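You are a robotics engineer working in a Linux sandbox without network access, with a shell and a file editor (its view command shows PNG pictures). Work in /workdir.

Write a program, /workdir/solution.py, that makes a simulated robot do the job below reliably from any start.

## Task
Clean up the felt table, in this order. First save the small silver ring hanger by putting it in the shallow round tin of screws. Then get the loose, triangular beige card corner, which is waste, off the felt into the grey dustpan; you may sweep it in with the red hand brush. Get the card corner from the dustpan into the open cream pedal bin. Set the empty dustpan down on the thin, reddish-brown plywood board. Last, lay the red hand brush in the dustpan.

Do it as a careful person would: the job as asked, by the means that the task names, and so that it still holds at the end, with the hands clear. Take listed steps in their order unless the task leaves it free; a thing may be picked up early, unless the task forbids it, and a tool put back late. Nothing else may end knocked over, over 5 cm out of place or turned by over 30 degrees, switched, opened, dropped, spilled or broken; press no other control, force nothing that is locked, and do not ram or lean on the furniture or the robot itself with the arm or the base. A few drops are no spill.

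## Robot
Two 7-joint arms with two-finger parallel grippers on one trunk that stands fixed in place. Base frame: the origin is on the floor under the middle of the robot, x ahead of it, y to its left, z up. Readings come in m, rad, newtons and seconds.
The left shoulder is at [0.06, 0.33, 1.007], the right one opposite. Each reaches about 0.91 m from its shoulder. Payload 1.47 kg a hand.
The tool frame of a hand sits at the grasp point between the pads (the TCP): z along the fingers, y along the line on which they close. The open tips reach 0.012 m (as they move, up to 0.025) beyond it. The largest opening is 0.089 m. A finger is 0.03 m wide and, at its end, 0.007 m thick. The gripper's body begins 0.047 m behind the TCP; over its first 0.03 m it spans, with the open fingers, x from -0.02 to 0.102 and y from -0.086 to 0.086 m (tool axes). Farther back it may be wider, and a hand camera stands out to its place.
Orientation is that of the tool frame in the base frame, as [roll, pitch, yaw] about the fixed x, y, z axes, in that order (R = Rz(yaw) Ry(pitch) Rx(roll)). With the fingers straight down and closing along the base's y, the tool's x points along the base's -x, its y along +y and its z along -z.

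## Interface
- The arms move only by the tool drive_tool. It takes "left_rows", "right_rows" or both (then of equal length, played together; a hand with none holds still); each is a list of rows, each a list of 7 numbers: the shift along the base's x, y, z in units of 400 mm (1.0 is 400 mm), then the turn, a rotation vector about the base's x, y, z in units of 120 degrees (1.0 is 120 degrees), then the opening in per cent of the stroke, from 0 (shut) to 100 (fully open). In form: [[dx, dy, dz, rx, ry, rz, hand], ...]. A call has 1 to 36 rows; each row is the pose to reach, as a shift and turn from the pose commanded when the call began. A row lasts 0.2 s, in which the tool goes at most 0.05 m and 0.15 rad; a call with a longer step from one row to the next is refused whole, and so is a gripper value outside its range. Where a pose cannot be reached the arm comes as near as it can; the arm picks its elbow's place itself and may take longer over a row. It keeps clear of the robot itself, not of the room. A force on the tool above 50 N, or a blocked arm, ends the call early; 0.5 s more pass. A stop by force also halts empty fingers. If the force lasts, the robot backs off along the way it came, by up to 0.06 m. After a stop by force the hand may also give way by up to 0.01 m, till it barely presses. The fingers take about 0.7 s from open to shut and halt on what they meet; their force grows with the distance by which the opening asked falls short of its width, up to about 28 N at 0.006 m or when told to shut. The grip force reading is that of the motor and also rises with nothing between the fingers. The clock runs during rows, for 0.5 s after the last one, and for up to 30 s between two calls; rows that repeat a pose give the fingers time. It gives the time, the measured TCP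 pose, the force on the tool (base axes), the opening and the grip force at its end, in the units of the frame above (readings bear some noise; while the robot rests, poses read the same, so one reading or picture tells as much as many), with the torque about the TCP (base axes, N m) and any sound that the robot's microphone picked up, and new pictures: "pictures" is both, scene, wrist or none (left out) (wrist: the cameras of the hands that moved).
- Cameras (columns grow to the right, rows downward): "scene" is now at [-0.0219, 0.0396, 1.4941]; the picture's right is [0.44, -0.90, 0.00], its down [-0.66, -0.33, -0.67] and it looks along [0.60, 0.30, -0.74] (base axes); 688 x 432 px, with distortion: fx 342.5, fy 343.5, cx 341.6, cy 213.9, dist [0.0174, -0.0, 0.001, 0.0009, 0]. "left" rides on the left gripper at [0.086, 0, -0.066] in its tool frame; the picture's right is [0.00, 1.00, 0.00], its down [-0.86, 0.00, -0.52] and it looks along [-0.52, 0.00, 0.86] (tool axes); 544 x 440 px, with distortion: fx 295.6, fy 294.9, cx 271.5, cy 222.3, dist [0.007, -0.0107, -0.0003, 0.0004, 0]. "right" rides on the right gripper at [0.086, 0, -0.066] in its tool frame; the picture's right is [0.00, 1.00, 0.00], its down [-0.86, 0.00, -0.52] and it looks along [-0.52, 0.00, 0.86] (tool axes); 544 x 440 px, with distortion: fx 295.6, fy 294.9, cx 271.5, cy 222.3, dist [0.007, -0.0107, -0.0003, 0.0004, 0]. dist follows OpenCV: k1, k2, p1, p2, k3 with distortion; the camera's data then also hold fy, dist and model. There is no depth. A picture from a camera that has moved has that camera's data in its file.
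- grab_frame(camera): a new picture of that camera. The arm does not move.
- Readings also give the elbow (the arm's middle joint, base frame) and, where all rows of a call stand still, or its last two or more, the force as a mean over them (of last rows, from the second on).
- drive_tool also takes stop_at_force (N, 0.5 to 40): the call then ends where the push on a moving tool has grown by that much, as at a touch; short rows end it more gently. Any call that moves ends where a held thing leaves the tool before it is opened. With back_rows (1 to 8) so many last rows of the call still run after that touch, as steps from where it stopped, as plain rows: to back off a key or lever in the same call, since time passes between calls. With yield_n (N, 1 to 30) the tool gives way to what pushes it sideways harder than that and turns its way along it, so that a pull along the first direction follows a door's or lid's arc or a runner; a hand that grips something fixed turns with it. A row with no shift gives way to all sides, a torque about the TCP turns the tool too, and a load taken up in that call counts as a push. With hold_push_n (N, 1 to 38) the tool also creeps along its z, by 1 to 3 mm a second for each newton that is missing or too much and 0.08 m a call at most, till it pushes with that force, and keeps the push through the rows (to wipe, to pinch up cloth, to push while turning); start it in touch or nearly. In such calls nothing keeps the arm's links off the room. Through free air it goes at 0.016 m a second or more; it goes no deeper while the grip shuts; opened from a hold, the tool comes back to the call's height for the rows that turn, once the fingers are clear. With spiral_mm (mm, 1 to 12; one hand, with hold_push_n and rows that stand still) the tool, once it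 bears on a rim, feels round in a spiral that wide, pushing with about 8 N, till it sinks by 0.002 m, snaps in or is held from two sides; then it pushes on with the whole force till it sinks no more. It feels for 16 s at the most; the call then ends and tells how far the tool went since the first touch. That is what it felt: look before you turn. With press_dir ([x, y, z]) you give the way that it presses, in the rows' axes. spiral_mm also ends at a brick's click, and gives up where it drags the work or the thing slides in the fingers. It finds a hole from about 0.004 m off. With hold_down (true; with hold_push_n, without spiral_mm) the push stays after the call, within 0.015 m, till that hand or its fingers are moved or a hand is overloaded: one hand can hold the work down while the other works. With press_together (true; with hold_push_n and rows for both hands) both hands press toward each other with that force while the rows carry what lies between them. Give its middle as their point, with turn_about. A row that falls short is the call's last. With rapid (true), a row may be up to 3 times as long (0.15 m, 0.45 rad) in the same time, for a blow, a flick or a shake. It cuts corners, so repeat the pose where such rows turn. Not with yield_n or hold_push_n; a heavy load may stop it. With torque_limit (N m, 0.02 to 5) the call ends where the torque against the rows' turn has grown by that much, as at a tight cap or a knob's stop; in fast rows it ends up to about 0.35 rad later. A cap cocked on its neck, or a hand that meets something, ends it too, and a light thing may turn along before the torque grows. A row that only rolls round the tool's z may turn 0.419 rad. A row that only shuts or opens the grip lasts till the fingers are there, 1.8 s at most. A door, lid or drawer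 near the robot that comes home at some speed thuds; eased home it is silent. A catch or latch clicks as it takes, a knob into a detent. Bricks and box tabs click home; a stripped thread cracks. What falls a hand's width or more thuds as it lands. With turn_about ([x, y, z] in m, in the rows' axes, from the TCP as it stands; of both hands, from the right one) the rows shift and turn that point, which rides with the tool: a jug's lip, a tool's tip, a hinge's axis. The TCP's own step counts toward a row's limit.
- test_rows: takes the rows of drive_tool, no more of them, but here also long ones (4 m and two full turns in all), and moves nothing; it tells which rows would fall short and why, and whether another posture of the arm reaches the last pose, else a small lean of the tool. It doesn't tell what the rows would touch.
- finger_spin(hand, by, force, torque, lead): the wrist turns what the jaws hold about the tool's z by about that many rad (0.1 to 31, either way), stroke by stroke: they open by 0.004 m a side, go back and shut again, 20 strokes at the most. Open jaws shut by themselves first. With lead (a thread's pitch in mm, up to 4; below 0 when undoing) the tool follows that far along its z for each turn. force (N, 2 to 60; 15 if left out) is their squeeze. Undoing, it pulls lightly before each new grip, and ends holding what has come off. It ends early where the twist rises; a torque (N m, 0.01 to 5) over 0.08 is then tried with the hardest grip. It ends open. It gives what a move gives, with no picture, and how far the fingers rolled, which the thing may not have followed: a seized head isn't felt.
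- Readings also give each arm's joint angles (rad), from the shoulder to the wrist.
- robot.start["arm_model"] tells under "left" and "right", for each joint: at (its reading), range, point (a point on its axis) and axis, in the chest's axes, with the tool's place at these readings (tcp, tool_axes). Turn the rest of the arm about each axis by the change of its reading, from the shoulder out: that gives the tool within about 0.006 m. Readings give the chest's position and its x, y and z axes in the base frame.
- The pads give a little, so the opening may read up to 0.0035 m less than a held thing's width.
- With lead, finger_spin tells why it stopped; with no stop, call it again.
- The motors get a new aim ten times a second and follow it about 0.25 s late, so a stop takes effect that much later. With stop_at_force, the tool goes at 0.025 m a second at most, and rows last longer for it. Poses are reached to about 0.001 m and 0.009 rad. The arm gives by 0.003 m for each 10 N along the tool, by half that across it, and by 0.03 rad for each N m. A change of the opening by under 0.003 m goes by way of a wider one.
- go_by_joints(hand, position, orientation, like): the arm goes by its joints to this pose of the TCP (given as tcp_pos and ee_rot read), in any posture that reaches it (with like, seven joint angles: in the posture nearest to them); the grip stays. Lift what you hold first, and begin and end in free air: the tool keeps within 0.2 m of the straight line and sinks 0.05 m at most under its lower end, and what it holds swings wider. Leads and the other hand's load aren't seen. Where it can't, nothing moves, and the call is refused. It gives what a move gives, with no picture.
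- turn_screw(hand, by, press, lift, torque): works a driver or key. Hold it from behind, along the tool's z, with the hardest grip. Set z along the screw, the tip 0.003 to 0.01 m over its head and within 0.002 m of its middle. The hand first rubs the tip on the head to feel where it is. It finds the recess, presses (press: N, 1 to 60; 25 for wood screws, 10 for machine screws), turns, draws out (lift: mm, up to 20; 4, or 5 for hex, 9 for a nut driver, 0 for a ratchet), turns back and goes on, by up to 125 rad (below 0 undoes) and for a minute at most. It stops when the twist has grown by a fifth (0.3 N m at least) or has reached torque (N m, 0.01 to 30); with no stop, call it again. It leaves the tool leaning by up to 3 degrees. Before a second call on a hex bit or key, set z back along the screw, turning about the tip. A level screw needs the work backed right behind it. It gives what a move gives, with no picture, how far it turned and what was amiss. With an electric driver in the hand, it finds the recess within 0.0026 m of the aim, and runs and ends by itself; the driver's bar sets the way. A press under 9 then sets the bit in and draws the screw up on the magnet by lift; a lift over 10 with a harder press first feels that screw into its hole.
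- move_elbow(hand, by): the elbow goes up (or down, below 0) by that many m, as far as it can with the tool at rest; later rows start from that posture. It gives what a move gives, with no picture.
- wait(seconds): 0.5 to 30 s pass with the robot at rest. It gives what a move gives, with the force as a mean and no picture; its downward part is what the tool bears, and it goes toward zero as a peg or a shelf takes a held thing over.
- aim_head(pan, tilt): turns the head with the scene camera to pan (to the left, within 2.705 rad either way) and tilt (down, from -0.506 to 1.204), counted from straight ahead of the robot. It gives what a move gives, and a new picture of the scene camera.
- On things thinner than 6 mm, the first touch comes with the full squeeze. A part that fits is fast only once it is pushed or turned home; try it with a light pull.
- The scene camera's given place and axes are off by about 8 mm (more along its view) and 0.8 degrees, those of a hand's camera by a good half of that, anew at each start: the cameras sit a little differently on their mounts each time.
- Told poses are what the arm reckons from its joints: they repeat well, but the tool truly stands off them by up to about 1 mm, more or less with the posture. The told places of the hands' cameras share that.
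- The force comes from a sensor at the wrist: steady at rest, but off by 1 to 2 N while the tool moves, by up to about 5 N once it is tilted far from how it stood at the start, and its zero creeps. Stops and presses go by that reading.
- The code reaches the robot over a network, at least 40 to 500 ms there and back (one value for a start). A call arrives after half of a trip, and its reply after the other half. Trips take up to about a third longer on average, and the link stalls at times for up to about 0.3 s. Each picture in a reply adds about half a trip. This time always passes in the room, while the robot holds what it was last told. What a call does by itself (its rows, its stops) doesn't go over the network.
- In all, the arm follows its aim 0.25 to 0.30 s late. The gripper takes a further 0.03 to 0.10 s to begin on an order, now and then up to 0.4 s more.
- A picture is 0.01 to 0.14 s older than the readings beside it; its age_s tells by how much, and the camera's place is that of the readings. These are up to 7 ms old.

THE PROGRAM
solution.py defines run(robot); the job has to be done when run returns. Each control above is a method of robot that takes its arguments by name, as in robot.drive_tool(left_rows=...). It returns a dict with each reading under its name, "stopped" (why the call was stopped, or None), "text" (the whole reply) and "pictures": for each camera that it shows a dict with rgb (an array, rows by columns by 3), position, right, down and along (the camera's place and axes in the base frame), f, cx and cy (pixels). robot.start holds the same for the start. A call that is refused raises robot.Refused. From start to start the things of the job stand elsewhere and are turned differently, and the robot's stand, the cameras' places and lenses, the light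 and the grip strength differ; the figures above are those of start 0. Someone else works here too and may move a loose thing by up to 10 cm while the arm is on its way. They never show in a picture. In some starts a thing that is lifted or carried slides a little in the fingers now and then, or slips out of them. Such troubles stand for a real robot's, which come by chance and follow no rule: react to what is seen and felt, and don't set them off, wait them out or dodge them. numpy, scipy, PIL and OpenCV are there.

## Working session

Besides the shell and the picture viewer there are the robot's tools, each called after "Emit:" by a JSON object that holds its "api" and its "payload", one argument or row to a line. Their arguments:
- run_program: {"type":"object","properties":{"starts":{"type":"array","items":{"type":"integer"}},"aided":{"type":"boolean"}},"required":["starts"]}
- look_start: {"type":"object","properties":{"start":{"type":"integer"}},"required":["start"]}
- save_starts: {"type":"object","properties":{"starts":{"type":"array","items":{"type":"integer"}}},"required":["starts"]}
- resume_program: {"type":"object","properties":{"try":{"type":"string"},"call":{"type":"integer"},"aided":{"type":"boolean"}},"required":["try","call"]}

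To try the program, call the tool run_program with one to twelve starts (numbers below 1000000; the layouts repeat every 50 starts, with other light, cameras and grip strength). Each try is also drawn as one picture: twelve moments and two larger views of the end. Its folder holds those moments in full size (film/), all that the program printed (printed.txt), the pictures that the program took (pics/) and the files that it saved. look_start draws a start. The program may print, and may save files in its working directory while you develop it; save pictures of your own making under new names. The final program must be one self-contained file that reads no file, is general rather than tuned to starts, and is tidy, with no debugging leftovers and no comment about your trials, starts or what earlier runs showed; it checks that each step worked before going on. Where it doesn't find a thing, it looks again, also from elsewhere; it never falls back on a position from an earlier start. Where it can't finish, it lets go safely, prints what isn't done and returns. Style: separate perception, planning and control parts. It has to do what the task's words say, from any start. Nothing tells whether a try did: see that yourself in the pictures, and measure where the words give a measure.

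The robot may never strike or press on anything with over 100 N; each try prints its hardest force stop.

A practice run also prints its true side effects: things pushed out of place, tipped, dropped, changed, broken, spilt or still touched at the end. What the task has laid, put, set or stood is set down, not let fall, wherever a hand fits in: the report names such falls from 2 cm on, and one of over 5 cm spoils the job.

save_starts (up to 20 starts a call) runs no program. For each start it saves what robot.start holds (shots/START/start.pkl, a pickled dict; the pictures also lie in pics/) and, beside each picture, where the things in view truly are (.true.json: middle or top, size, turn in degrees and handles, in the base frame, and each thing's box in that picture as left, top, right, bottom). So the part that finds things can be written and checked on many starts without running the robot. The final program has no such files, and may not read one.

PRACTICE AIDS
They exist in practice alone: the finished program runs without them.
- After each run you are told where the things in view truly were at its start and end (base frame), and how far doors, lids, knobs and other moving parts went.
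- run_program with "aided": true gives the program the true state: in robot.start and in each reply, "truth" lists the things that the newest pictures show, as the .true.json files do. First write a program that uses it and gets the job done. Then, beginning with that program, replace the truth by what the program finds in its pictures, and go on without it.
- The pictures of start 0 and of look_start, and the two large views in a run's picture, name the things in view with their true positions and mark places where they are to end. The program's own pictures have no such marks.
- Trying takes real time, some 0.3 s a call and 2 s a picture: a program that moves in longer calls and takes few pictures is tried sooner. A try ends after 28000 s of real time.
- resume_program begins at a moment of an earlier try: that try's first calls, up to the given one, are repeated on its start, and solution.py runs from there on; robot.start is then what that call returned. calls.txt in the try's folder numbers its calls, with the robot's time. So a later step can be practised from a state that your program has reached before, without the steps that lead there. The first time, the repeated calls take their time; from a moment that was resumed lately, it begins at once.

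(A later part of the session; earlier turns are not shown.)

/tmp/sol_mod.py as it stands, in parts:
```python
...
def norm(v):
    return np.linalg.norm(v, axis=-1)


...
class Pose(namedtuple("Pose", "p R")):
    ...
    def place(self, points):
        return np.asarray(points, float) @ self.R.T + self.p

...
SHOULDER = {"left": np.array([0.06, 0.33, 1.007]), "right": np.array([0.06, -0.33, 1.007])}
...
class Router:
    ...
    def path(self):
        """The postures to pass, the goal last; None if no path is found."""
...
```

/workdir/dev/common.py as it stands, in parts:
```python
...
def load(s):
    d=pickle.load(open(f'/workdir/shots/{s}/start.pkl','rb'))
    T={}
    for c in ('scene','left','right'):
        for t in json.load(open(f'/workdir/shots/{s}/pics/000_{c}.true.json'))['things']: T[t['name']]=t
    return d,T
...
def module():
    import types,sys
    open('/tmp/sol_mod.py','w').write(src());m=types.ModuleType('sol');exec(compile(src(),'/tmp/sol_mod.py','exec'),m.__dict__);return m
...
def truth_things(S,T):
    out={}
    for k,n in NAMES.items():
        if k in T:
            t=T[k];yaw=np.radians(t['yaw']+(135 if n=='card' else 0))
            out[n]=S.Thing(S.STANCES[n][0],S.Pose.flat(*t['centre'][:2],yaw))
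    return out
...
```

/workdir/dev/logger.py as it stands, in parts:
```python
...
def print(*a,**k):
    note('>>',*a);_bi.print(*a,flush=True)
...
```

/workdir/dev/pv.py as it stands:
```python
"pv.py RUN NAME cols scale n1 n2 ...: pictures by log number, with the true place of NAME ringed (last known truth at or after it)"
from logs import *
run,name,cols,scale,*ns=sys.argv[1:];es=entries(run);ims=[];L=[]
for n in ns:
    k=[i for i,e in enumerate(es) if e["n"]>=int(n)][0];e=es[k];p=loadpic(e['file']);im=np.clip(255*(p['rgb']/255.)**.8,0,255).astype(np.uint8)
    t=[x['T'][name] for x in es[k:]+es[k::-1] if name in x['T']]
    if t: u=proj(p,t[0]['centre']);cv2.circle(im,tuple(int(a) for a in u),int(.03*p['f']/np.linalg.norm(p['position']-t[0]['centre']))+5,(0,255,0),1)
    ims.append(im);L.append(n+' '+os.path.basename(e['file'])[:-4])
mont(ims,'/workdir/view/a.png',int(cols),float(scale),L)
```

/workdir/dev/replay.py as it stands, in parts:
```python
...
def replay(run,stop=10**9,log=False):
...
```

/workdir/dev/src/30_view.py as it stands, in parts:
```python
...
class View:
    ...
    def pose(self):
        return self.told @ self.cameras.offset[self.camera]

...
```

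```bash
cd /workdir; grep -h "Trying again" runs/0{3[0-7],4[2-3]}_*/printed.txt | sort | uniq -c | sort -rn; for f in runs/0{3[0-7],4[2-3]}_*/log.txt; do grep -B2 "slipped" $f | grep -v "^--" | paste - - - | while read l; do echo "${f:5:12} $(echo $l | sed 's/ F\[[^]]*\]//g; s/rel\[[^]]*\]//g; s/STOP.*measured one/STOP/; s/>> Trying again: the//' | cut -c1-230)"; done; done
```

```text
     32 Trying again: no hand can take the brush to the dustpan.
     16 Trying again: no hand can take the hanger to the tin.
     15 Trying again: no hand can take the dustpan to the board.
     14 Trying again: the way down is not free.
     10 Trying again: something has moved.
      8 Trying again: the dustpan slipped out of the fingers.
      5 Trying again: the dustpan is not where it was.
      4 Trying again: the fingers did not get hold of the hanger.
      3 Trying again: the brush slipped out of the fingers.
      2 Trying again: no free way for the arm.
      1 Trying again: the hanger is not where it was.
      1 Trying again: the fingers did not get hold of the brush.
      1 Trying again: the card is not where it was.
      1 Trying again: the brush is not where it was.
030_start125 139 223.4 drive l p[0.649 0.612 0.861] w0.0360 g28 140 226.0 drive l p[0.678 0.548 0.977] w0.0000 g21 STOP [brush (0.689, 0.572, 0.839, 138.0, 0) ]  brush slipped out of the fingers.
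030_start125 148 237.4 drive l p[0.663 0.595 0.863] w0.0355 g28 149 239.9 drive l p[0.607 0.572 0.976] w0.0000 g23 STOP [brush (0.674, 0.572, 0.839, 138.0, 0) ]  brush slipped out of the fingers.
031_start109 101 179.5 drive r p[ 0.458 -0.664 0.834] w0.0028 g25 [dustpan (0.397, -0.555, 0.832, -135.0, 0) ] 102 181.7 drive r p[ 0.459 -0.664 0.943] w0.0000 g23 STOP [dustpan (0.4, -0.555, 0.832, -136.0, 0) ]  dustpan slipped out of the fin
031_start112 117 212.8 drive l p[0.752 0.613 0.861] w0.0363 g28 [brush (0.719, 0.612, 0.839, 2.0, 2) ] 118 215.4 drive l p[0.753 0.531 0.949] w0.0000 g22 STOP [brush (0.718, 0.612, 0.839, 2.0, 0) ]  brush slipped out of the fingers.
032_start113 85 143.6 drive l p[0.493 0.158 0.834] w0.0029 g20 86 145.3 drive l p[0.493 0.158 0.95 ] w0.0000 g18 SOUND ['heard: click'] [dustpan (0.386, 0.198, 0.832, -94.0, 0) ]  dustpan slipped out of the fingers.
032_start113 101 163.2 drive l p[0.509 0.158 0.835] w0.0029 g21 [dustpan (0.39, 0.198, 0.832, -94.0, 0) ] 102 165.3 drive l p[0.509 0.159 0.948] w0.0000 g18 STOP [dustpan (0.394, 0.203, 0.832, -95.0, 0) ]  dustpan slipped out of the fingers.
042_start201 98 207.7 drive l p[0.49 0.257 0.833] w0.0029 g26 99 210.1 drive l p[0.492 0.258 0.941] w0.0000 g23 STOP [dustpan (0.371, 0.29, 0.832, -90.0, 0) ]  dustpan slipped out of the fingers.
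042_start210 113 197.9 drive l p[0.491 0.159 0.832] w0.0031 g25 114 199.7 drive l p[0.492 0.159 0.947] w0.0000 g21 [dustpan (0.402, 0.192, 0.832, -94.0, 0) ]  dustpan slipped out of the fingers.
042_start210 128 219.3 drive l p[0.522 0.156 0.832] w0.0029 g25 [dustpan (0.404, 0.191, 0.832, -94.0, 0) ] 129 221.1 drive l p[0.523 0.158 0.948] w0.0000 g23 [dustpan (0.427, 0.195, 0.832, -96.0, 0) ]  dustpan slipped out of the fingers.
043_start220 92 159.7 drive l p[0.493 0.159 0.832] w0.0029 g26 [dustpan (0.372, 0.188, 0.832, -90.0, 0) ] 93 161.7 drive l p[0.493 0.159 0.948] w0.0000 g20 [dustpan (0.405, 0.199, 0.832, -93.0, 0) ]  dustpan slipped out of the fingers.
043_start254 109 193.6 drive l p[0.493 0.157 0.834] w0.0031 g24 [dustpan (0.372, 0.188, 0.832, -90.0, 0) ] 110 195.6 drive l p[0.493 0.156 0.95 ] w0.0000 g22 [dustpan (0.414, 0.207, 0.832, -96.0, 0) ]  dustpan slipped out of the fingers.
```

```bash
cd /workdir; awk '/put card bin/{p=1} p' runs/043_start225/log.txt | cut -c1-150 | sed 's/ F\[[^]]*\]//; s/\[card.*//' | head -90
```

```text
===== put card bin
  route 2 0.03 [0.068 0.039] 0.2s
 82  151.8 go_by l p[0.448 0.29  1.099] w0.0412 g26  
 83  153.0 go_by l p[0.384 0.459 1.254] w0.0412 g27  
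 84  154.3 go_by l p[0.311 0.535 1.246] w0.0412 g27  
 85    0.0 grab_ left
  find bin 1/1
 86  158.5 drive l p[0.311 0.529 1.169] w0.0412 g27  
 87    0.0 grab_ left
  find bin 7/1
 88  161.1 drive l p[0.315 0.523 1.13 ] w0.0412 g26  
 89  162.7 drive l p[0.315 0.523 1.13 ] w0.0608 g0  SOUND ['heard: thud'] 
 90  164.8 drive l p[0.315 0.523 1.245] w0.0608 g0 
===== look card None
 91    0.0 grab_ left
  in bin 1960
stowed card
  transfer left c0.6 g0.0 x0.03 lean 0 roll 0 0.5s
===== take dustpan None
 92  166.8 drive l p[0.315 0.524 1.245] w0.0300 g0 
  route None 0.03 [0.036 0.068] 4.3s
  route 5 0.015 [0.036 0.068] 2.6s
 93  175.1 go_by l p[0.386 0.384 1.192] w0.0300 g0 
 94  177.1 go_by l p[0.388 0.242 1.125] w0.0300 g0 
 95  178.4 go_by l p[0.378 0.086 1.2  ] w0.0300 g0 
 96  179.8 go_by l p[ 0.292 -0.047  1.318] w0.0300 g0 
 97  181.9 go_by l p[ 0.292 -0.047  1.316] w0.0300 g0 
 98  183.4 go_by l p[ 0.291 -0.048  1.316] w0.0300 g0 dq[-0.31  0.    0.32  0.   -0.    0.    0.  ] 
  route None 0.015 [0.021 0.068] 4.2s
  route None 0.0075 [0.021 0.068] 4.1s
>> Trying again: no free way for the arm.
  transfer left c0.6 g0.0 x0.03 lean 0 roll 0 0.5s
===== take dustpan None
 99  193.1 drive l p[ 0.291 -0.048  1.317] w0.0300 g0 
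  route None 0.03 [0.021 0.071] 3.9s
  route None 0.015 [0.021 0.071] 5.5s
  route None 0.0075 [0.021 0.071] 5.0s
>> Trying again: no free way for the arm.
  transfer left c0.6 g0.0 x0.03 lean 15 roll 0 0.6s
===== take dustpan None
100  208.2 drive l p[ 0.291 -0.048  1.317] w0.0300 g0 
  route None 0.03 [0.021 0.074] 3.8s
  route None 0.015 [0.021 0.074] 4.4s
  route 2 0.0075 [0.021 0.074] 1.3s
101  218.9 go_by l p[0.373 0.044 1.31 ] w0.0300 g0 
102  220.2 go_by l p[0.414 0.121 1.33 ] w0.0300 g0 
103  221.5 go_by l p[0.458 0.109 1.2  ] w0.0300 g0 
104  222.9 go_by l p[0.464 0.11  1.078] w0.0300 g0 
105  224.2 go_by l p[0.452 0.123 0.984] w0.0300 g0 
106  225.6 go_by l p[0.444 0.138 0.927] w0.0300 g0 
107  226.9 go_by l p[0.457 0.149 0.913] w0.0300 g0 
108  228.3 go_by l p[0.49  0.155 0.949] w0.0300 g0 
109    0.0 grab_ left
  find dustpan 5/0
110  232.2 drive l p[0.49  0.151 0.874] w0.0300 g0 
111    0.0 grab_ left
  find dustpan 8/0
112  234.8 drive l p[0.491 0.148 0.834] w0.0300 g0 
113  236.7 drive l p[0.491 0.148 0.834] w0.0029 g26 
114  238.5 drive l p[0.491 0.148 0.949] w0.0032 g26  [dustpan (0.37, 0.187, 0.944, -90.0, 1) rel[-0.038  0.121  0.015]]
===== put dustpan board
115  240.0 go_by l p[0.508 0.172 0.946] w0.0032 g25  [dustpan (0.388, 0.132, 0.93, -54.0, 7) rel[-0.038  0.121  0.014]]
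116  241.3 go_by l p[0.526 0.198 0.944] w0.0032 g25  [dustpan (0.453, 0.095, 0.929, -18.0, 10) rel[-0.038  0.121  0.014]]
117  242.8 go_by l p[0.544 0.225 0.945] w0.0032 g25  [dustpan (0.546, 0.098, 0.937, 19.0, 10) rel[-0.038  0.12   0.014]]
118  244.1 go_by l p[0.562 0.254 0.947] w0.0032 g26  [dustpan (0.638, 0.152, 0.945, 55.0, 6) rel[-0.037  0.121  0.015]]
119  245.6 go_by l p[0.58  0.285 0.953] w0.0032 g25  [dustpan (0.701, 0.246, 0.949, 90.0, 1) rel[-0.037  0.121  0.014]]
120    0.0 grab_ left
  find board NO
121  247.4 aim_h 
  find board 3/1
122  251.4 drive l p[0.577 0.281 0.877] w0.0032 g25  [dustpan (0.697, 0.243, 0.873, 90.0, 1) rel[-0.037  0.12   0.014]]
123    0.0 grab_ left
  find board NO
124  252.8 aim_h 
  find board 3/1
125  255.7 drive l p[0.576 0.281 0.839] w0.0029 g25 STOP stopped in row 3 (left hand): the force on the tool changed by as much as w
126  257.0 drive l p[0.576 0.281 0.838] w0.0181 g0 
127  258.8 drive l p[0.576 0.281 0.953] w0.0181 g0 
===== look dustpan None
128    0.0 grab_ left
  find dustpan 0/-0
  transfer left c1.3 g0.3 x0.04 lean 15 roll 0 0.7s
===== take brush None
129  261.1 drive l p[0.576 0.281 0.953] w0.0608 g0 
130  262.4 go_by l p[0.608 0.339 0.976] w0.0608 g0 
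131  263.8 go_by l p[0.633 0.392 0.997] w0.0608 g0 
132  265.1 go_by l p[0.652 0.439 1.011] w0.0608 g0 
133  266.5 go_by l p[0.668 0.48  1.015] w0.0608 g0 
134  267.9 go_by l p[0.678 0.514 1.004] w0.0608 g0 
135  269.2 go_by l p[0.683 0.543 0.977] w0.0608 g0 
```

```bash
cd /workdir; python - <<'E'
import sys;sys.path.insert(0,'/workdir/dev')
from common import *
S=module();np.set_printoptions(precision=3,suppress=True,linewidth=200)
for s in range(40):
    d,T=load(s);th=truth_things(S,T)
    if 'brush' not in th: continue
    b=th['brush'].pose;pts=b.place([(x,0,.06) for x in (-.125,-.048,.035,.125)]);r=S.norm(pts-S.SHOULDER['left'])
    if r.min()>.8: print(s,b.p,round(np.degrees(b.yaw)),r,'bin',th['bin'].pose.p,round(np.degrees(th['bin'].pose.yaw)))
E
```

```text
0 [0.959 0.549 0.8  ] 154 [1.035 0.974 0.911 0.846] bin [0.527 0.447 0.8  ] 156
10 [0.887 0.589 0.8  ] -111 [0.961 0.909 0.858 0.809] bin [0.336 0.566 0.8  ] 161
14 [0.82  0.846 0.8  ] -155 [1.053 0.977 0.896 0.809] bin [0.335 0.726 0.8  ] -172
17 [0.932 0.649 0.8  ] 157 [1.034 0.975 0.915 0.854] bin [0.367 0.601 0.8  ] 165
23 [0.801 0.689 0.8  ] -69 [0.856 0.842 0.834 0.835] bin [0.283 0.662 0.8  ] -168
32 [0.908 0.598 0.8  ] 160 [1.002 0.939 0.874 0.807] bin [0.3   0.507 0.8  ] -2
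35 [0.87  0.688 0.8  ] -68 [0.91  0.901 0.897 0.902] bin [0.387 0.656 0.8  ] 31
38 [0.969 0.616 0.8  ] 180 [1.083 1.01  0.931 0.847] bin [0.426 0.592 0.8  ] 62
```

View /workdir/start0/pics/000_scene.png

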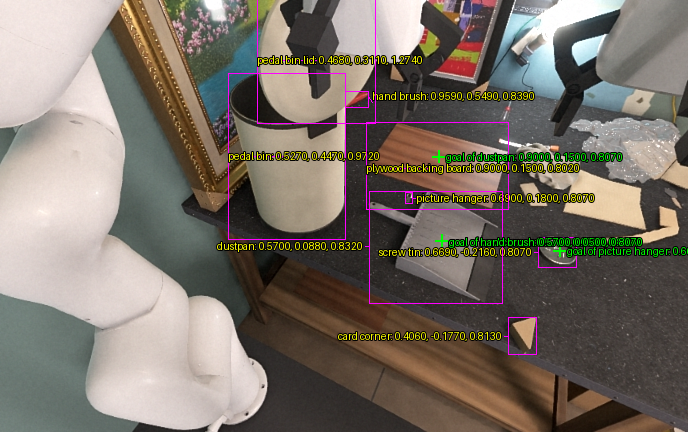

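Emit:
{"api": "run_program", "payload": {
  "starts": [230,233,234,236,237,239,258,259,265,267,268,288],
  "aided": true
}}

```text
start 230: the program ran to its end; ended at 216 s after 135 calls; force stops 0; side effects: none; picture: runs/044_start230/film.png
truly, at the start (base frame, m): picture hanger middle [0.489, 0.33, 0.807], turned 0.0 degrees; screw tin middle [0.562, -0.019, 0.807], turned -79.0 degrees; card corner middle [0.229, -0.015, 0.813], turned -177.0 degrees; dustpan middle [0.37, 0.238, 0.832], turned -90.0 degrees; pedal bin middle [0.283, 0.604, 0.972], turned -100.0 degrees; plywood backing board middle [0.774, 0.342, 0.802], turned -180.0 degrees; hand brush middle [0.628, 0.549, 0.839], turned 3.0 degrees; pedal bin lid middle [0.429, 0.579, 1.274], turned to 94.0 degrees (shut 0.0, open 94.0)
truly, at the end (base frame, m): picture hanger middle [0.567, -0.018, 0.812], turned -52.0 degrees; screw tin middle [0.562, -0.019, 0.807], turned -79.0 degrees; dustpan middle [0.775, 0.342, 0.836], turned -180.0 degrees; pedal bin middle [0.283, 0.604, 0.972], turned -100.0 degrees; plywood backing board middle [0.774, 0.342, 0.802], turned -180.0 degrees; hand brush middle [0.759, 0.325, 0.846], turned 136.0 degrees; pedal bin lid middle [0.429, 0.579, 1.274], turned to 94.0 degrees (shut 0.0, open 94.0); pedal middle [0.135, 0.629, 0.839], turned to -0.0 degrees (shut 0.0, open 6.0)
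truly, parts that move: pedal bin lid turns from 0 (shut) to 94 (open) degrees: 94 at the start, 94 to 94 on the way, 94 at the end; stapler base turns from 170 (shut) to 0 (open) degrees: 0.2 at the start, 0.2 to 0.2 on the way, 0.2 at the end; pedal turns from 0 (shut) to 6 (open) degrees: -0 at the start, -0 to -0 on the way, -0 at the end; stapler handle turns from 0 (shut) to 8 (open) degrees: -0 at the start, -0 to -0 on the way, -0 at the end
The table is cleaned up.

start 233: the program ran to its end; ended at 253 s after 135 calls; force stops 0; side effects: none; picture: runs/044_start233/film.png
truly, at the start (base frame, m): picture hanger middle [0.489, 0.38, 0.807], turned 0.0 degrees; screw tin middle [0.484, 0.007, 0.807], turned 22.0 degrees; card corner middle [0.403, -0.223, 0.813], turned 44.0 degrees; dustpan middle [0.37, 0.288, 0.832], turned -90.0 degrees; pedal bin middle [0.311, 0.668, 0.972], turned -26.0 degrees; plywood backing board middle [0.7, 0.35, 0.802], turned -90.0 degrees; hand brush middle [0.804, 0.658, 0.839], turned -23.0 degrees
truly, at the end (base frame, m): picture hanger middle [0.487, 0.01, 0.811], turned -39.0 degrees; screw tin middle [0.484, 0.007, 0.807], turned 22.0 degrees; dustpan middle [0.697, 0.345, 0.836], turned 90.0 degrees; pedal bin middle [0.311, 0.668, 0.972], turned -26.0 degrees; plywood backing board middle [0.7, 0.35, 0.802], turned -90.0 degrees; hand brush middle [0.682, 0.365, 0.846], turned 45.0 degrees; pedal bin lid middle [0.376, 0.801, 1.274], turned to 94.0 degrees (shut 0.0, open 94.0)
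truly, parts that move: pedal turns from 0 (shut) to 6 (open) degrees: -0 at the start, -0 to -0 on the way, -0 at the end; stapler base turns from 170 (shut) to 0 (open) degrees: 0.2 at the start, 0.2 to 0.2 on the way, 0.2 at the end; stapler handle turns from 0 (shut) to 8 (open) degrees: -0 at the start, -0 to -0 on the way, -0 at the end; pedal bin lid turns from 0 (shut) to 94 (open) degrees: 94 at the start, 94 to 94 on the way, 94 at the end
The table is cleaned up.

start 234: the program ran to its end; ended at 333 s after 176 calls; force stops 0; side effects: none; picture: runs/044_start234/film.png
truly, at the start (base frame, m): picture hanger middle [0.489, 0.23, 0.807], turned 0.0 degrees; screw tin middle [0.568, -0.129, 0.807], turned -1.0 degrees; card corner middle [0.271, -0.335, 0.813], turned -100.0 degrees; dustpan middle [0.37, 0.138, 0.832], turned -90.0 degrees; pedal bin middle [0.33, 0.537, 0.972], turned -100.0 degrees; plywood backing board middle [0.768, 0.22, 0.802], turned -11.0 degrees; hand brush middle [0.748, 0.519, 0.839], turned -6.0 degrees; pedal bin lid middle [0.476, 0.51, 1.274], turned to 94.0 degrees (shut 0.0, open 94.0)
truly, at the end (base frame, m): picture hanger middle [0.572, -0.126, 0.811], turned -66.0 degrees; screw tin middle [0.568, -0.129, 0.807], turned -1.0 degrees; dustpan middle [0.768, 0.22, 0.836], turned 170.0 degrees; pedal bin middle [0.33, 0.537, 0.972], turned -100.0 degrees; plywood backing board middle [0.768, 0.22, 0.802], turned -11.0 degrees; hand brush middle [0.71, 0.185, 0.847], turned 64.0 degrees; pedal bin lid middle [0.476, 0.51, 1.274], turned to 94.0 degrees (shut 0.0, open 94.0); pedal middle [0.182, 0.564, 0.839], turned to -0.0 degrees (shut 0.0, open 6.0)
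truly, parts that move: pedal bin lid turns from 0 (shut) to 94 (open) degrees: 94 at the start, 94 to 94 on the way, 94 at the end; pedal turns from 0 (shut) to 6 (open) degrees: -0 at the start, -0 to -0 on the way, -0 at the end; stapler base turns from 170 (shut) to 0 (open) degrees: 0.2 at the start, 0.2 to 0.2 on the way, 0.2 at the end; stapler handle turns from 0 (shut) to 8 (open) degrees: -0 at the start, -0 to -0 on the way, -0 at the end
Trying again: the brush slipped out of the fingers.
The table is cleaned up.

start 236: the program ran to its end; ended at 317 s after 153 calls; force stops 0; side effects: none; picture: runs/044_start236/film.png
truly, at the start (base frame, m): picture hanger middle [0.489, 0.28, 0.807], turned 0.0 degrees; screw tin middle [0.528, -0.104, 0.807], turned 122.0 degrees; card corner middle [0.281, -0.294, 0.813], turned -170.0 degrees; dustpan middle [0.37, 0.188, 0.832], turned -90.0 degrees; pedal bin middle [0.337, 0.59, 0.972], turned 8.0 degrees; plywood backing board middle [0.7, 0.25, 0.802], turned -90.0 degrees; hand brush middle [0.705, 0.605, 0.839], turned -2.0 degrees
truly, at the end (base frame, m): picture hanger middle [0.53, -0.103, 0.813], turned -39.0 degrees; screw tin middle [0.528, -0.104, 0.807], turned 122.0 degrees; dustpan middle [0.697, 0.249, 0.836], turned 90.0 degrees; pedal bin middle [0.337, 0.59, 0.972], turned 8.0 degrees; plywood backing board middle [0.7, 0.25, 0.802], turned -90.0 degrees; hand brush middle [0.682, 0.267, 0.846], turned 47.0 degrees; pedal bin lid middle [0.316, 0.736, 1.274], turned to 94.0 degrees (shut 0.0, open 94.0)
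truly, parts that move: pedal turns from 0 (shut) to 6 (open) degrees: -0 at the start, -0 to -0 on the way, -0 at the end; stapler base turns from 170 (shut) to 0 (open) degrees: 0.2 at the start, 0.2 to 0.2 on the way, 0.2 at the end; stapler handle turns from 0 (shut) to 8 (open) degrees: -0 at the start, -0 to -0 on the way, -0 at the end; pedal bin lid turns from 0 (shut) to 94 (open) degrees: 94 at the start, 94 to 94 on the way, 94 at the end
Trying again: the arm does not take a posture.
The table is cleaned up.

start 237: the program ran to its end; ended at 208 s after 122 calls; force stops 0; side effects: none; picture: runs/044_start237/film.png
truly, at the start (base frame, m): picture hanger middle [0.539, 0.43, 0.807], turned 0.0 degrees; screw tin middle [0.528, 0.02, 0.807], turned -25.0 degrees; card corner middle [0.283, 0.077, 0.813], turned 21.0 degrees; dustpan middle [0.42, 0.338, 0.832], turned -90.0 degrees; pedal bin middle [0.331, 0.695, 0.972], turned 94.0 degrees; plywood backing board middle [0.819, 0.429, 0.802], turned 170.0 degrees; hand brush middle [0.71, 0.747, 0.839], turned 18.0 degrees
truly, at the end (base frame, m): picture hanger middle [0.531, 0.022, 0.812], turned -78.0 degrees; screw tin middle [0.528, 0.02, 0.807], turned -25.0 degrees; dustpan middle [0.819, 0.427, 0.836], turned 171.0 degrees; pedal bin middle [0.331, 0.695, 0.972], turned 94.0 degrees; plywood backing board middle [0.819, 0.429, 0.802], turned 171.0 degrees; hand brush middle [0.746, 0.469, 0.847], turned -69.0 degrees; pedal bin lid middle [0.183, 0.685, 1.274], turned to 94.0 degrees (shut 0.0, open 94.0)
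truly, parts that move: stapler base turns from 170 (shut) to 0 (open) degrees: 0.2 at the start, 0.2 to 0.2 on the way, 0.2 at the end; pedal turns from 0 (shut) to 6 (open) degrees: -0 at the start, -0 to -0 on the way, -0 at the end; stapler handle turns from 0 (shut) to 8 (open) degrees: -0 at the start, -0 to -0 on the way, -0 at the end; pedal bin lid turns from 0 (shut) to 94 (open) degrees: 94 at the start, 94 to 94 on the way, 94 at the end
The table is cleaned up.

start 239: the program ran to its end; ended at 260 s after 152 calls; force stops 0; side effects: none; picture: runs/044_start239/film.png
truly, at the start (base frame, m): picture hanger middle [0.489, 0.23, 0.807], turned 0.0 degrees; screw tin middle [0.511, -0.162, 0.807], turned 19.0 degrees; card corner middle [0.372, -0.32, 0.813], turned -83.0 degrees; dustpan middle [0.37, 0.138, 0.832], turned -90.0 degrees; pedal bin middle [0.327, 0.518, 0.972], turned -86.0 degrees; plywood backing board middle [0.735, 0.238, 0.802], turned 178.0 degrees; hand brush middle [0.768, 0.466, 0.839], turned -11.0 degrees; pedal bin lid middle [0.475, 0.528, 1.274], turned to 94.0 degrees (shut 0.0, open 94.0)
truly, at the end (base frame, m): picture hanger middle [0.509, -0.147, 0.805], turned 175.0 degrees; screw tin middle [0.511, -0.162, 0.807], turned 19.0 degrees; dustpan middle [0.731, 0.237, 0.836], turned 179.0 degrees; pedal bin middle [0.327, 0.518, 0.972], turned -86.0 degrees; plywood backing board middle [0.735, 0.238, 0.802], turned 178.0 degrees; hand brush middle [0.699, 0.268, 0.846], turned -122.0 degrees; pedal bin lid middle [0.475, 0.528, 1.274], turned to 94.0 degrees (shut 0.0, open 94.0); pedal middle [0.177, 0.508, 0.839], turned to -0.0 degrees (shut 0.0, open 6.0)
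truly, parts that move: pedal bin lid turns from 0 (shut) to 94 (open) degrees: 94 at the start, 94 to 94 on the way, 94 at the end; pedal turns from 0 (shut) to 6 (open) degrees: -0 at the start, -0 to -0 on the way, -0 at the end; stapler base turns from 170 (shut) to 0 (open) degrees: 0.2 at the start, 0.2 to 0.2 on the way, 0.2 at the end; stapler handle turns from 0 (shut) to 8 (open) degrees: -0 at the start, -0 to -0 on the way, -0 at the end
Trying again: the hanger slipped out of the fingers.
Trying again: the dustpan slipped out of the fingers.
The table is cleaned up.

start 258: the program ran to its end; ended at 313 s after 162 calls; force stops 0; side effects: none; picture: runs/044_start258/film.png
truly, at the start (base frame, m): picture hanger middle [0.539, 0.23, 0.807], turned 0.0 degrees; screw tin middle [0.52, -0.109, 0.807], turned -123.0 degrees; card corner middle [0.389, -0.264, 0.813], turned -59.0 degrees; dustpan middle [0.42, 0.138, 0.832], turned -90.0 degrees; pedal bin middle [0.363, 0.488, 0.972], turned -97.0 degrees; plywood backing board middle [0.825, 0.294, 0.802], turned 112.0 degrees; hand brush middle [0.689, 0.647, 0.839], turned 3.0 degrees; pedal bin lid middle [0.51, 0.469, 1.274], turned to 94.0 degrees (shut 0.0, open 94.0)
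truly, at the end (base frame, m): picture hanger middle [0.529, -0.11, 0.813], turned -29.0 degrees; screw tin middle [0.52, -0.109, 0.807], turned -123.0 degrees; dustpan middle [0.824, 0.294, 0.836], turned 111.0 degrees; pedal bin middle [0.363, 0.488, 0.972], turned -97.0 degrees; plywood backing board middle [0.825, 0.294, 0.802], turned 112.0 degrees; hand brush middle [0.763, 0.361, 0.847], turned -6.0 degrees; pedal bin lid middle [0.51, 0.469, 1.274], turned to 94.0 degrees (shut 0.0, open 94.0)
truly, parts that move: pedal bin lid turns from 0 (shut) to 94 (open) degrees: 94 at the start, 94 to 94 on the way, 94 at the end; pedal turns from 0 (shut) to 6 (open) degrees: -0 at the start, -0 to -0 on the way, -0 at the end; stapler base turns from 170 (shut) to 0 (open) degrees: 0.2 at the start, 0.2 to 0.2 on the way, 0.2 at the end; stapler handle turns from 0 (shut) to 8 (open) degrees: -0 at the start, -0 to -0 on the way, -0 at the end
relay brush direct 4.6 None 0s
The table is cleaned up.

start 259: the program ran to its end; ended at 285 s after 154 calls; force stops 1, the hardest at 50 N; side effects: none; picture: runs/044_start259/film.png
truly, at the start (base frame, m): picture hanger middle [0.544, -0.572, 0.807], turned -45.0 degrees; screw tin middle [0.308, -0.901, 0.807], turned 70.0 degrees; card corner middle [0.221, -0.78, 0.813], turned 97.0 degrees; dustpan middle [0.394, -0.553, 0.832], turned -135.0 degrees; pedal bin middle [0.569, -0.251, 0.972], turned 144.0 degrees; plywood backing board middle [0.728, -0.799, 0.802], turned 130.0 degrees; pedal bin lid middle [0.482, -0.37, 1.274], turned to 94.0 degrees (shut 0.0, open 94.0)
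truly, at the end (base frame, m): picture hanger middle [0.313, -0.907, 0.813], turned -89.0 degrees; screw tin middle [0.308, -0.901, 0.807], turned 70.0 degrees; dustpan middle [0.725, -0.792, 0.836], turned 130.0 degrees; pedal bin middle [0.569, -0.251, 0.972], turned 144.0 degrees; plywood backing board middle [0.728, -0.799, 0.802], turned 130.0 degrees; hand brush middle [0.735, -0.729, 0.847], turned -128.0 degrees; pedal bin lid middle [0.482, -0.37, 1.274], turned to 94.0 degrees (shut 0.0, open 94.0)
truly, parts that move: pedal bin lid turns from 0 (shut) to 94 (open) degrees: 94 at the start, 94 to 94 on the way, 94 at the end; stapler base turns from 170 (shut) to 0 (open) degrees: 0.2 at the start, 0.2 to 0.2 on the way, 0.2 at the end; stapler handle turns from 0 (shut) to 8 (open) degrees: -0 at the start, -0 to -0 on the way, -0 at the end; pedal turns from 0 (shut) to 6 (open) degrees: -0 at the start, -0 to -0 on the way, -0 at the end
The table is cleaned up.

start 265: the program ran to its end; ended at 475 s after 241 calls; force stops 0; side effects: none; picture: runs/044_start265/film.png
truly, at the start (base frame, m): picture hanger middle [0.689, 0.18, 0.807], turned 0.0 degrees; screw tin middle [0.713, -0.233, 0.807], turned -109.0 degrees; card corner middle [0.591, -0.409, 0.813], turned -73.0 degrees; dustpan middle [0.57, 0.088, 0.832], turned -90.0 degrees; pedal bin middle [0.513, 0.468, 0.972], turned 167.0 degrees; plywood backing board middle [0.9, 0.15, 0.802], turned -90.0 degrees; hand brush middle [0.809, 0.483, 0.839], turned -139.0 degrees; pedal bin lid middle [0.481, 0.324, 1.274], turned to 94.0 degrees (shut 0.0, open 94.0)
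truly, at the end (base frame, m): screw tin middle [0.713, -0.233, 0.807], turned -109.0 degrees; dustpan middle [0.884, 0.172, 0.836], turned -89.0 degrees; pedal bin middle [0.513, 0.468, 0.972], turned 168.0 degrees; plywood backing board middle [0.9, 0.15, 0.802], turned -90.0 degrees; hand brush middle [0.917, 0.092, 0.847], turned 150.0 degrees; pedal bin lid middle [0.481, 0.324, 1.274], turned to 94.0 degrees (shut 0.0, open 94.0)
truly, parts that move: pedal bin lid turns from 0 (shut) to 94 (open) degrees: 94 at the start, 94 to 94 on the way, 94 at the end; stapler base turns from 170 (shut) to 0 (open) degrees: 0.2 at the start, 0.2 to 0.2 on the way, 0.2 at the end; pedal turns from 0 (shut) to 6 (open) degrees: -0 at the start, -0 to -0 on the way, -0 at the end; stapler handle turns from 0 (shut) to 8 (open) degrees: -0 at the start, -0 to -0 on the way, -0 at the end
relay hanger direct 5.1 left c1.7 g0.6 x0.01 lean 0 roll 0 1s
Trying again: the dustpan slipped out of the fingers.
Trying again: the dustpan slipped out of the fingers.
Trying again: the way down is not free.
Trying again: the dustpan cannot be brought to its place like this.
The table is cleaned up.

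start 267: the program ran to its end; ended at 299 s after 147 calls; force stops 0; side effects: none; picture: runs/044_start267/film.png
truly, at the start (base frame, m): picture hanger middle [0.489, 0.33, 0.807], turned 0.0 degrees; screw tin middle [0.445, -0.064, 0.807], turned 167.0 degrees; card corner middle [0.281, -0.125, 0.813], turned 3.0 degrees; dustpan middle [0.37, 0.238, 0.832], turned -90.0 degrees; pedal bin middle [0.367, 0.601, 0.972], turned 165.0 degrees; plywood backing board middle [0.743, 0.344, 0.802], turned 7.0 degrees; hand brush middle [0.932, 0.649, 0.839], turned 157.0 degrees; pedal bin lid middle [0.328, 0.458, 1.274], turned to 94.0 degrees (shut 0.0, open 94.0)
truly, at the end (base frame, m): picture hanger middle [0.447, -0.069, 0.813], turned -92.0 degrees; screw tin middle [0.445, -0.064, 0.807], turned 167.0 degrees; dustpan middle [0.741, 0.343, 0.836], turned -174.0 degrees; pedal bin middle [0.367, 0.601, 0.972], turned 165.0 degrees; plywood backing board middle [0.743, 0.344, 0.802], turned 7.0 degrees; hand brush middle [0.72, 0.328, 0.846], turned 138.0 degrees; pedal bin lid middle [0.328, 0.458, 1.274], turned to 94.0 degrees (shut 0.0, open 94.0)
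truly, parts that move: pedal bin lid turns from 0 (shut) to 94 (open) degrees: 94 at the start, 94 to 94 on the way, 94 at the end; stapler base turns from 170 (shut) to 0 (open) degrees: 0.2 at the start, 0.2 to 0.2 on the way, 0.2 at the end; stapler handle turns from 0 (shut) to 8 (open) degrees: -0 at the start, -0 to -0 on the way, -0 at the end; pedal turns from 0 (shut) to 6 (open) degrees: -0 at the start, -0 to -0 on the way, -0 at the end
relay brush direct 5.1 None 0s
The table is cleaned up.

start 268: the program ran to its end; ended at 223 s after 125 calls; force stops 0; side effects: none; picture: runs/044_start268/film.png
truly, at the start (base frame, m): picture hanger middle [0.489, 0.48, 0.807], turned 0.0 degrees; screw tin middle [0.537, 0.093, 0.807], turned -169.0 degrees; card corner middle [0.228, 0.114, 0.813], turned -175.0 degrees; dustpan middle [0.37, 0.388, 0.832], turned -90.0 degrees; pedal bin middle [0.324, 0.745, 0.972], turned 82.0 degrees; plywood backing board middle [0.7, 0.45, 0.802], turned -90.0 degrees; hand brush middle [0.872, 0.75, 0.839], turned -153.0 degrees
truly, at the end (base frame, m): picture hanger middle [0.54, 0.1, 0.813], turned -43.0 degrees; screw tin middle [0.537, 0.093, 0.807], turned -169.0 degrees; dustpan middle [0.699, 0.452, 0.836], turned 91.0 degrees; pedal bin middle [0.324, 0.745, 0.972], turned 82.0 degrees; plywood backing board middle [0.7, 0.45, 0.802], turned -90.0 degrees; hand brush middle [0.732, 0.487, 0.847], turned 150.0 degrees; pedal bin lid middle [0.178, 0.767, 1.274], turned to 94.0 degrees (shut 0.0, open 94.0)
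truly, parts that move: stapler handle turns from 0 (shut) to 8 (open) degrees: -0 at the start, -0 to -0 on the way, -0 at the end; stapler base turns from 170 (shut) to 0 (open) degrees: 0.2 at the start, 0.2 to 0.2 on the way, 0.2 at the end; pedal turns from 0 (shut) to 6 (open) degrees: -0 at the start, -0 to -0 on the way, -0 at the end; pedal bin lid turns from 0 (shut) to 94 (open) degrees: 94 at the start, 94 to 94 on the way, 94 at the end
The table is cleaned up.

start 288: the program ran to its end; ended at 290 s after 133 calls; force stops 0; side effects: none; picture: runs/044_start288/film.png
truly, at the start (base frame, m): picture hanger middle [0.539, 0.33, 0.807], turned 0.0 degrees; screw tin middle [0.553, -0.041, 0.807], turned -136.0 degrees; card corner middle [0.27, -0.239, 0.813], turned 93.0 degrees; dustpan middle [0.42, 0.238, 0.832], turned -90.0 degrees; pedal bin middle [0.426, 0.592, 0.972], turned 62.0 degrees; plywood backing board middle [0.75, 0.3, 0.802], turned -90.0 degrees; hand brush middle [0.969, 0.616, 0.839], turned 180.0 degrees; pedal bin lid middle [0.295, 0.661, 1.274], turned to 94.0 degrees (shut 0.0, open 94.0)
truly, at the end (base frame, m): picture hanger middle [0.559, -0.042, 0.813], turned -62.0 degrees; screw tin middle [0.553, -0.041, 0.807], turned -136.0 degrees; dustpan middle [0.75, 0.304, 0.836], turned 90.0 degrees; pedal bin middle [0.426, 0.592, 0.972], turned 62.0 degrees; plywood backing board middle [0.75, 0.3, 0.802], turned -90.0 degrees; hand brush middle [0.78, 0.338, 0.846], turned 150.0 degrees; pedal bin lid middle [0.295, 0.661, 1.274], turned to 94.0 degrees (shut 0.0, open 94.0)
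truly, parts that move: pedal bin lid turns from 0 (shut) to 94 (open) degrees: 94 at the start, 94 to 94 on the way, 94 at the end; pedal turns from 0 (shut) to 6 (open) degrees: -0 at the start, -0 to -0 on the way, -0 at the end; stapler base turns from 170 (shut) to 0 (open) degrees: 0.2 at the start, 0.2 to 0.2 on the way, 0.2 at the end; stapler handle turns from 0 (shut) to 8 (open) degrees: -0 at the start, -0 to -0 on the way, -0 at the end
Trying again: the way down is not free.
The table is cleaned up.
```

```bash
cd /workdir; python dev/verdict.py 044; grep -n "STOP" runs/044_start259/log.txt | cut -c1-260;  grep -B8 -A8 "hanger slipped" runs/044_start239/log.txt | cut -c1-220 | sed 's/ F\[[^]]*\]//'
```

```text
044_start230 hang(-0 5 z12 y27 t11) card(-15 -60 z37 y28 t0) dust(-1 0 z36 y0 t0) brus(16 17 z46 y-44 t0)
044_start233 hang(4 2 z11 y-61 t2) card(-36 -38 z37 y151 t0) dust(5 -3 z36 y-180 t0) brus(20 15 z46 y-45 t0)
044_start234 hang(4 3 z11 y-65 t2) card(-18 -4 z37 y93 t0) dust(0 0 z36 y-179 t0) brus(51 45 z47 y-106 t0)
044_start236 hang(-0 -2 z13 y-161 t21) card(-34 8 z37 y-75 t0) dust(1 -3 z36 y-180 t0) brus(18 15 z46 y-43 t1)
044_start237 hang(2 3 z12 y-53 t11) card(-35 -44 z37 y156 t0) dust(-0 2 z36 y0 t0) brus(79 -30 z47 y120 t1)
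044_start239 hang(3 15 z5 y156 t156) card(3 -32 z37 y107 t0) dust(4 1 z36 y1 t0) brus(33 -30 z46 y59 t0)
044_start258 hang(-4 8 z13 y94 t50) card(-13 -22 z37 y173 t0) dust(0 1 z36 y-1 t0) brus(84 33 z47 y-117 t1)
044_start259 hang(-4 -7 z13 y-159 t23) card(-43 -34 z37 y-126 t180) dust(7 -2 z36 y0 t0) brus(42 -48 z47 y102 t1)
044_start265 hang(-3 8 z13 y106 t50) card(-14 -25 z37 y167 t0) dust(-22 -16 z36 y1 t0) brus(81 32 z47 y-121 t0)
044_start267 hang(-3 4 z13 y101 t50) card(-47 -44 z37 y-174 t0) dust(-2 -1 z36 y179 t0) brus(22 13 z46 y-48 t1)
044_start268 hang(-4 -6 z13 y126 t32) card(27 27 z37 y107 t180) dust(-2 -1 z36 y-179 t0) brus(34 -34 z47 y59 t1)
044_start288 hang(-4 5 z13 y74 t50) card(53 -28 z37 y44 t180) dust(-4 0 z36 y-180 t0) brus(34 -30 z46 y60 t0)
12:  5   14.7 go_by l p[0.267 0.467 1.258] w0.0888 g0 F[-2.5 -2.3  1.7] dq[ 0.02  0.12  0.08  0.13  0.12 -0.17 -0.23] STOP stopped (left hand): the force on the tool passed its limit at 50 N (the readings are from after the stop); th
79: 45   93.2 drive r p[ 0.359 -0.585  0.829] w0.0407 g26 F[0.  0.5 0.2] STOP stopped in row 3 (right hand): the force on the tool changed by as much as was asked; the commanded pose now l [card (0.343, -0.577, 0.818, 105.0, 1) rel[-0.001 -0.018  0.011]]
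151: 94  182.7 drive r p[ 0.613 -0.846  0.844] w0.0030 g25 F[-0.5  1.2 -1.2] STOP stopped in row 3 (right hand): the force on the tool changed by as much as was asked; the commanded pose now l [dustpan (0.725, -0.791, 0.836, 130.0, 0) rel[ 0.026 -0.121  0.017]
230:147  271.1 drive r p[ 0.728 -0.721  0.868] w0.0385 g26 F[ 0.9  1.4 -0.8] STOP stopped in row 3 (right hand): the force on the tool changed by as much as was asked; the commanded pose now l [brush (0.73, -0.725, 0.847, -125.0, 4) rel[-0.008  0.007  0.018]]
 34   81.6 go_by l p[0.553 0.099 0.964] w0.0151 g7  [hanger (0.55, 0.102, 0.947, -18.0, 13) rel[-0.004 -0.     0.017]]
 35   83.0 go_by l p[ 0.559 -0.042  0.957] w0.0149 g6  [hanger (0.554, -0.039, 0.94, -30.0, 20) rel[-0.005  0.002  0.016]]
 36   84.2 go_by l p[ 0.519 -0.165  0.952] w0.0149 g6  [hanger (0.515, -0.161, 0.935, -49.0, 16) rel[-0.005  0.001  0.017]]
 37    0.0 grab_ left [hanger (0.515, -0.162, 0.937, -49.0, 17)]
  find tin 0/-0
 38   86.0 drive l p[ 0.52  -0.164  0.94 ] w0.0115 g0 STOP stopped in row 2 (left hand): the held thing left the tool; the commanded pose is now the measured one SOUND ['heard: thud'] [hanger (0.509, -0
 39   88.3 drive l p[ 0.521 -0.165  0.939] w0.0000 g22  [hanger (0.509, -0.147, 0.805, 175.0, 156) rel[-0.022  0.001  0.134]]
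 40   89.1 drive l p[ 0.518 -0.166  0.954] w0.0000 g23 
>> Trying again: the hanger slipped out of the fingers.
===== look hanger None
 41    0.0 grab_ left
  in tin 0.75
  find hanger NO
stowed hanger
  transfer left c0.6 g0.0 x0.00 lean 0 roll 0 0.8s
===== take card None
 42   91.4 drive l p[ 0.517 -0.166  0.954] w0.0640 g0 
```

```bash
cd /workdir; sed -n 1,32p runs/044_start259/log.txt | cut -c1-330; for r in runs/0{3[0-7]}_start{9,59,109,159,209}; do [ -f $r/log.txt ] && echo $r && sed -n 11,16p $r/log.txt | cut -c1-120; done; cd dev; python pv.py 044_start259 bin 3 1 0 1 2 3 7
```

```text
  1    1.7 aim_h 
  2    3.6 aim_h 
  3    5.5 aim_h 
  find bin 1/-1
  find dustpan 4/0
  find board 10/-0
  find card 7/-3
  find tin 7/-0
  find brush NO
  find hanger 4/-3
  4   13.5 go_by l p[0.282 0.448 1.254] w0.0888 g0 F[ -4.2 -14.1  -1.8] 
  5   14.7 go_by l p[0.267 0.467 1.258] w0.0888 g0 F[-2.5 -2.3  1.7] dq[ 0.02  0.12  0.08  0.13  0.12 -0.17 -0.23] STOP stopped (left hand): the force on the tool passed its limit at 50 N (the readings are from after the stop); th
  6   15.8 go_by l p[0.281 0.449 1.253] w0.0888 g0 F[-3.3 -0.9 -0.4] 
  7   17.7 aim_h 
  find bin 2/-1
  find dustpan 1/-0
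  find board 5/-0
  find card 2/-3
  find tin 9/-0
  find brush NO
  find hanger 1/-0
survey ['bin 2/-1', 'dustpan 1/-0', 'board 5/-0', 'card 2/-3', 'tin 9/-0', 'hanger 1/-0'] [Wall(normal=array([ 0.701,  0.701, -0.13 ]), offset=np.float64(0.3196318443809607))] (array([ 0.707, -0.707,  0.   ]), np.float64(0.4500000000000005))
  transfer right c1.2 g0.0 x0.01 lean 0 roll 0 0.3s
===== take hanger None
  route 2 0.03 [-0.073  0.027] 0.1s
  8   26.0 go_by l p[0.269 0.42  1.293] w0.0888 g0 F[ 0.4 -0.1 -0.4] 
  9   27.4 go_by l p[0.259 0.382 1.327] w0.0888 g0 F[0.2 0.2 0.1] 
 10   28.9 go_by l p[0.26 0.33 1.38] w0.0888 g0 F[ 0.1  0.2 -0.5] 
 11   30.3 drive r p[ 0.191 -0.257  1.336] w0.0296 g0 F[-0.1  0.   0. ] 
  route 2 0.03 [0.08  0.066] 0.2s
 12   32.0 go_by r p[ 0.282 -0.397  1.277] w0.0296 g0 F[ 0.  -0.1 -0.1] 
 13   33.5 go_by r p[ 0.398 -0.474  1.202] w0.0296 g0 F[-0.4  0.4 -0.3] 
```

View /workdir/view/a.png

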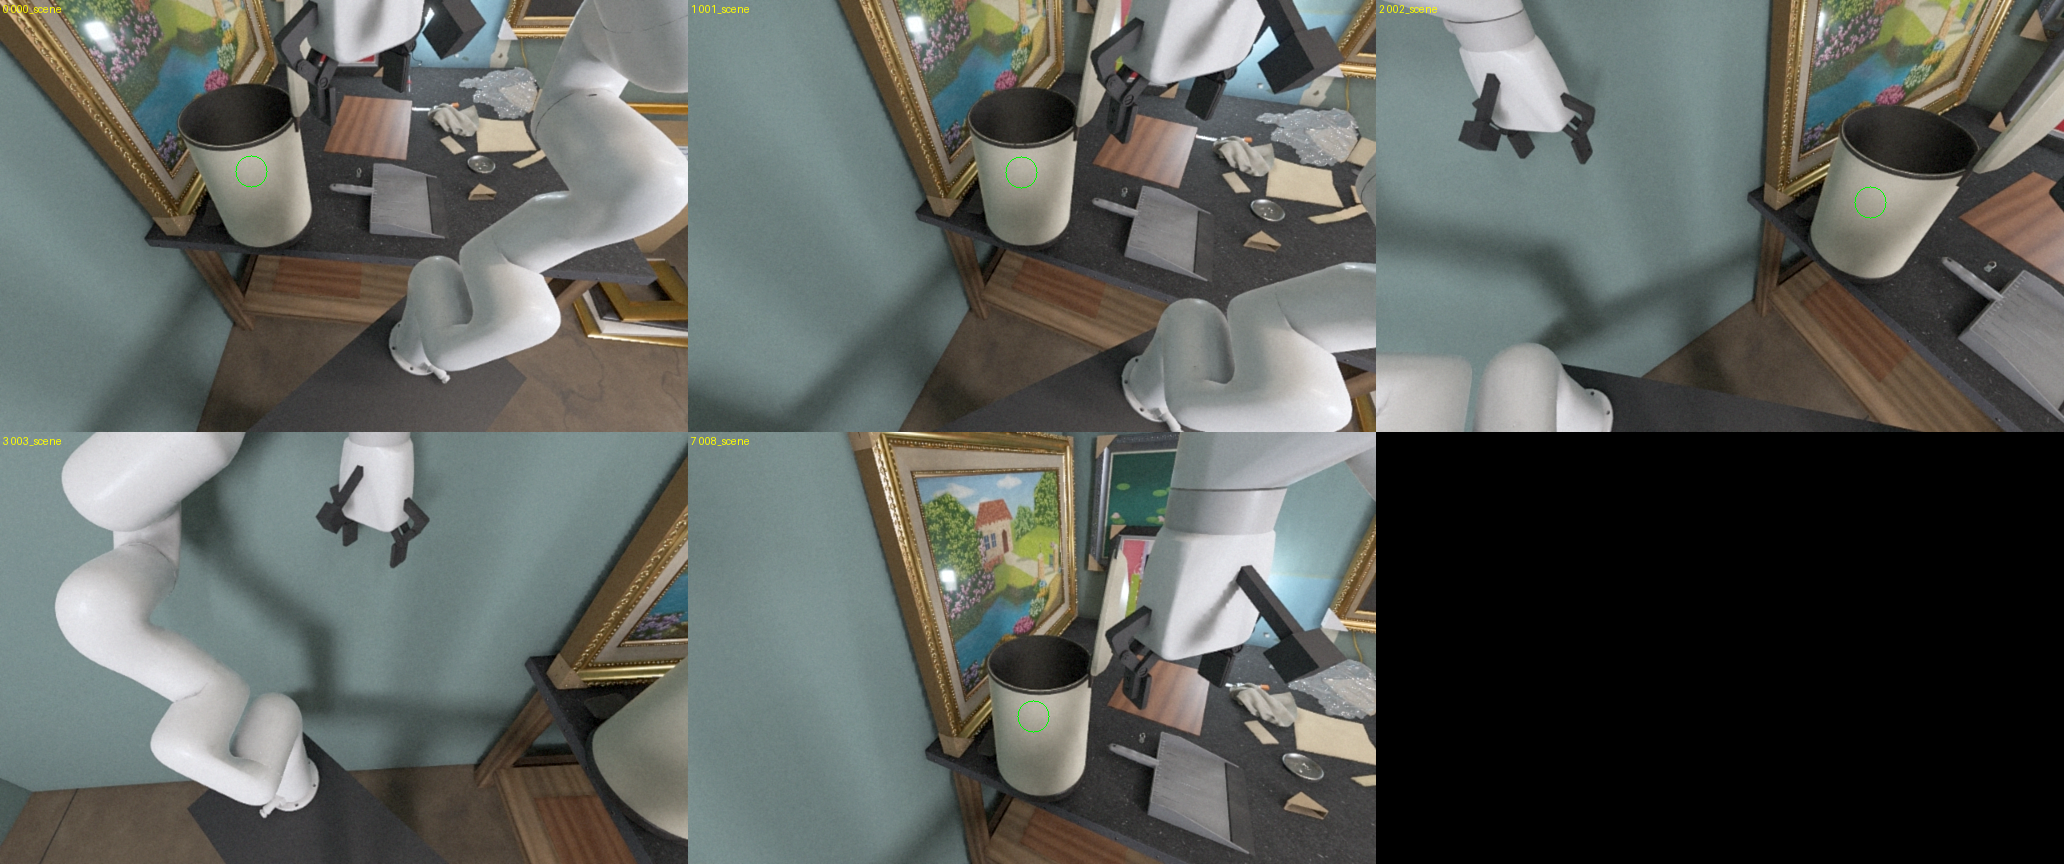

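```bash
cd /workdir/dev; cat twall2.py; cat > tw3.py <<'E'
import sys;sys.path.insert(0,'/workdir/dev')
import replay as R
from common import *
S,job=R.replay(sys.argv[1],stop=4);print(job.eyes.walls,job.eyes.front)
E
OMP_NUM_THREADS=1 timeout 200 python tw3.py 044_start259; grep -h "^survey" ../runs/0{3[0-7],4[2-4]}_*/log.txt | grep -c "Wall"; grep -L "Wall" ../runs/0{3[0-7],4[2-4]}_*/log.txt
```

```text
import sys;sys.path.insert(0,'/workdir/dev')
import replay as R
from common import *
s0=R.src
R.src=lambda: s0()+'''
_ff=find_frame
_N=[0]
_c=Arms.call
def _cc(s,*a,**k): _N[0]+=1;return _c(s,*a,**k)
Arms.call=_cc
def find_frame(views,things,front):
    r=_ff(views,things,front)
    if r:
        print('frame',_N[0],views[-1].camera,len(views),round(r.offset,3),r.normal.round(2))
        if len(views)==1:
            v=views[0];im=v.rgb.copy();g=v.likeness("gold")*(v.free & ~v.shadow(things.values(), 0))>0.4;im2=im.copy();im2[g]=(255,0,255);cv2.imwrite('/tmp/fr_%d.png'%_N[0],np.hstack([im,im2])[...,::-1])
    return r
'''
S,job=R.replay(sys.argv[1],stop=int(sys.argv[2]))
stopped at (4, 'go_by_joints')
[Wall(normal=array([ 0.68254617,  0.71925358, -0.12963414]), offset=np.float64(0.29784159768060703))] (array([ 0.72537437, -0.68835458,  0.        ]), np.float64(0.4500000000000005))
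102
```

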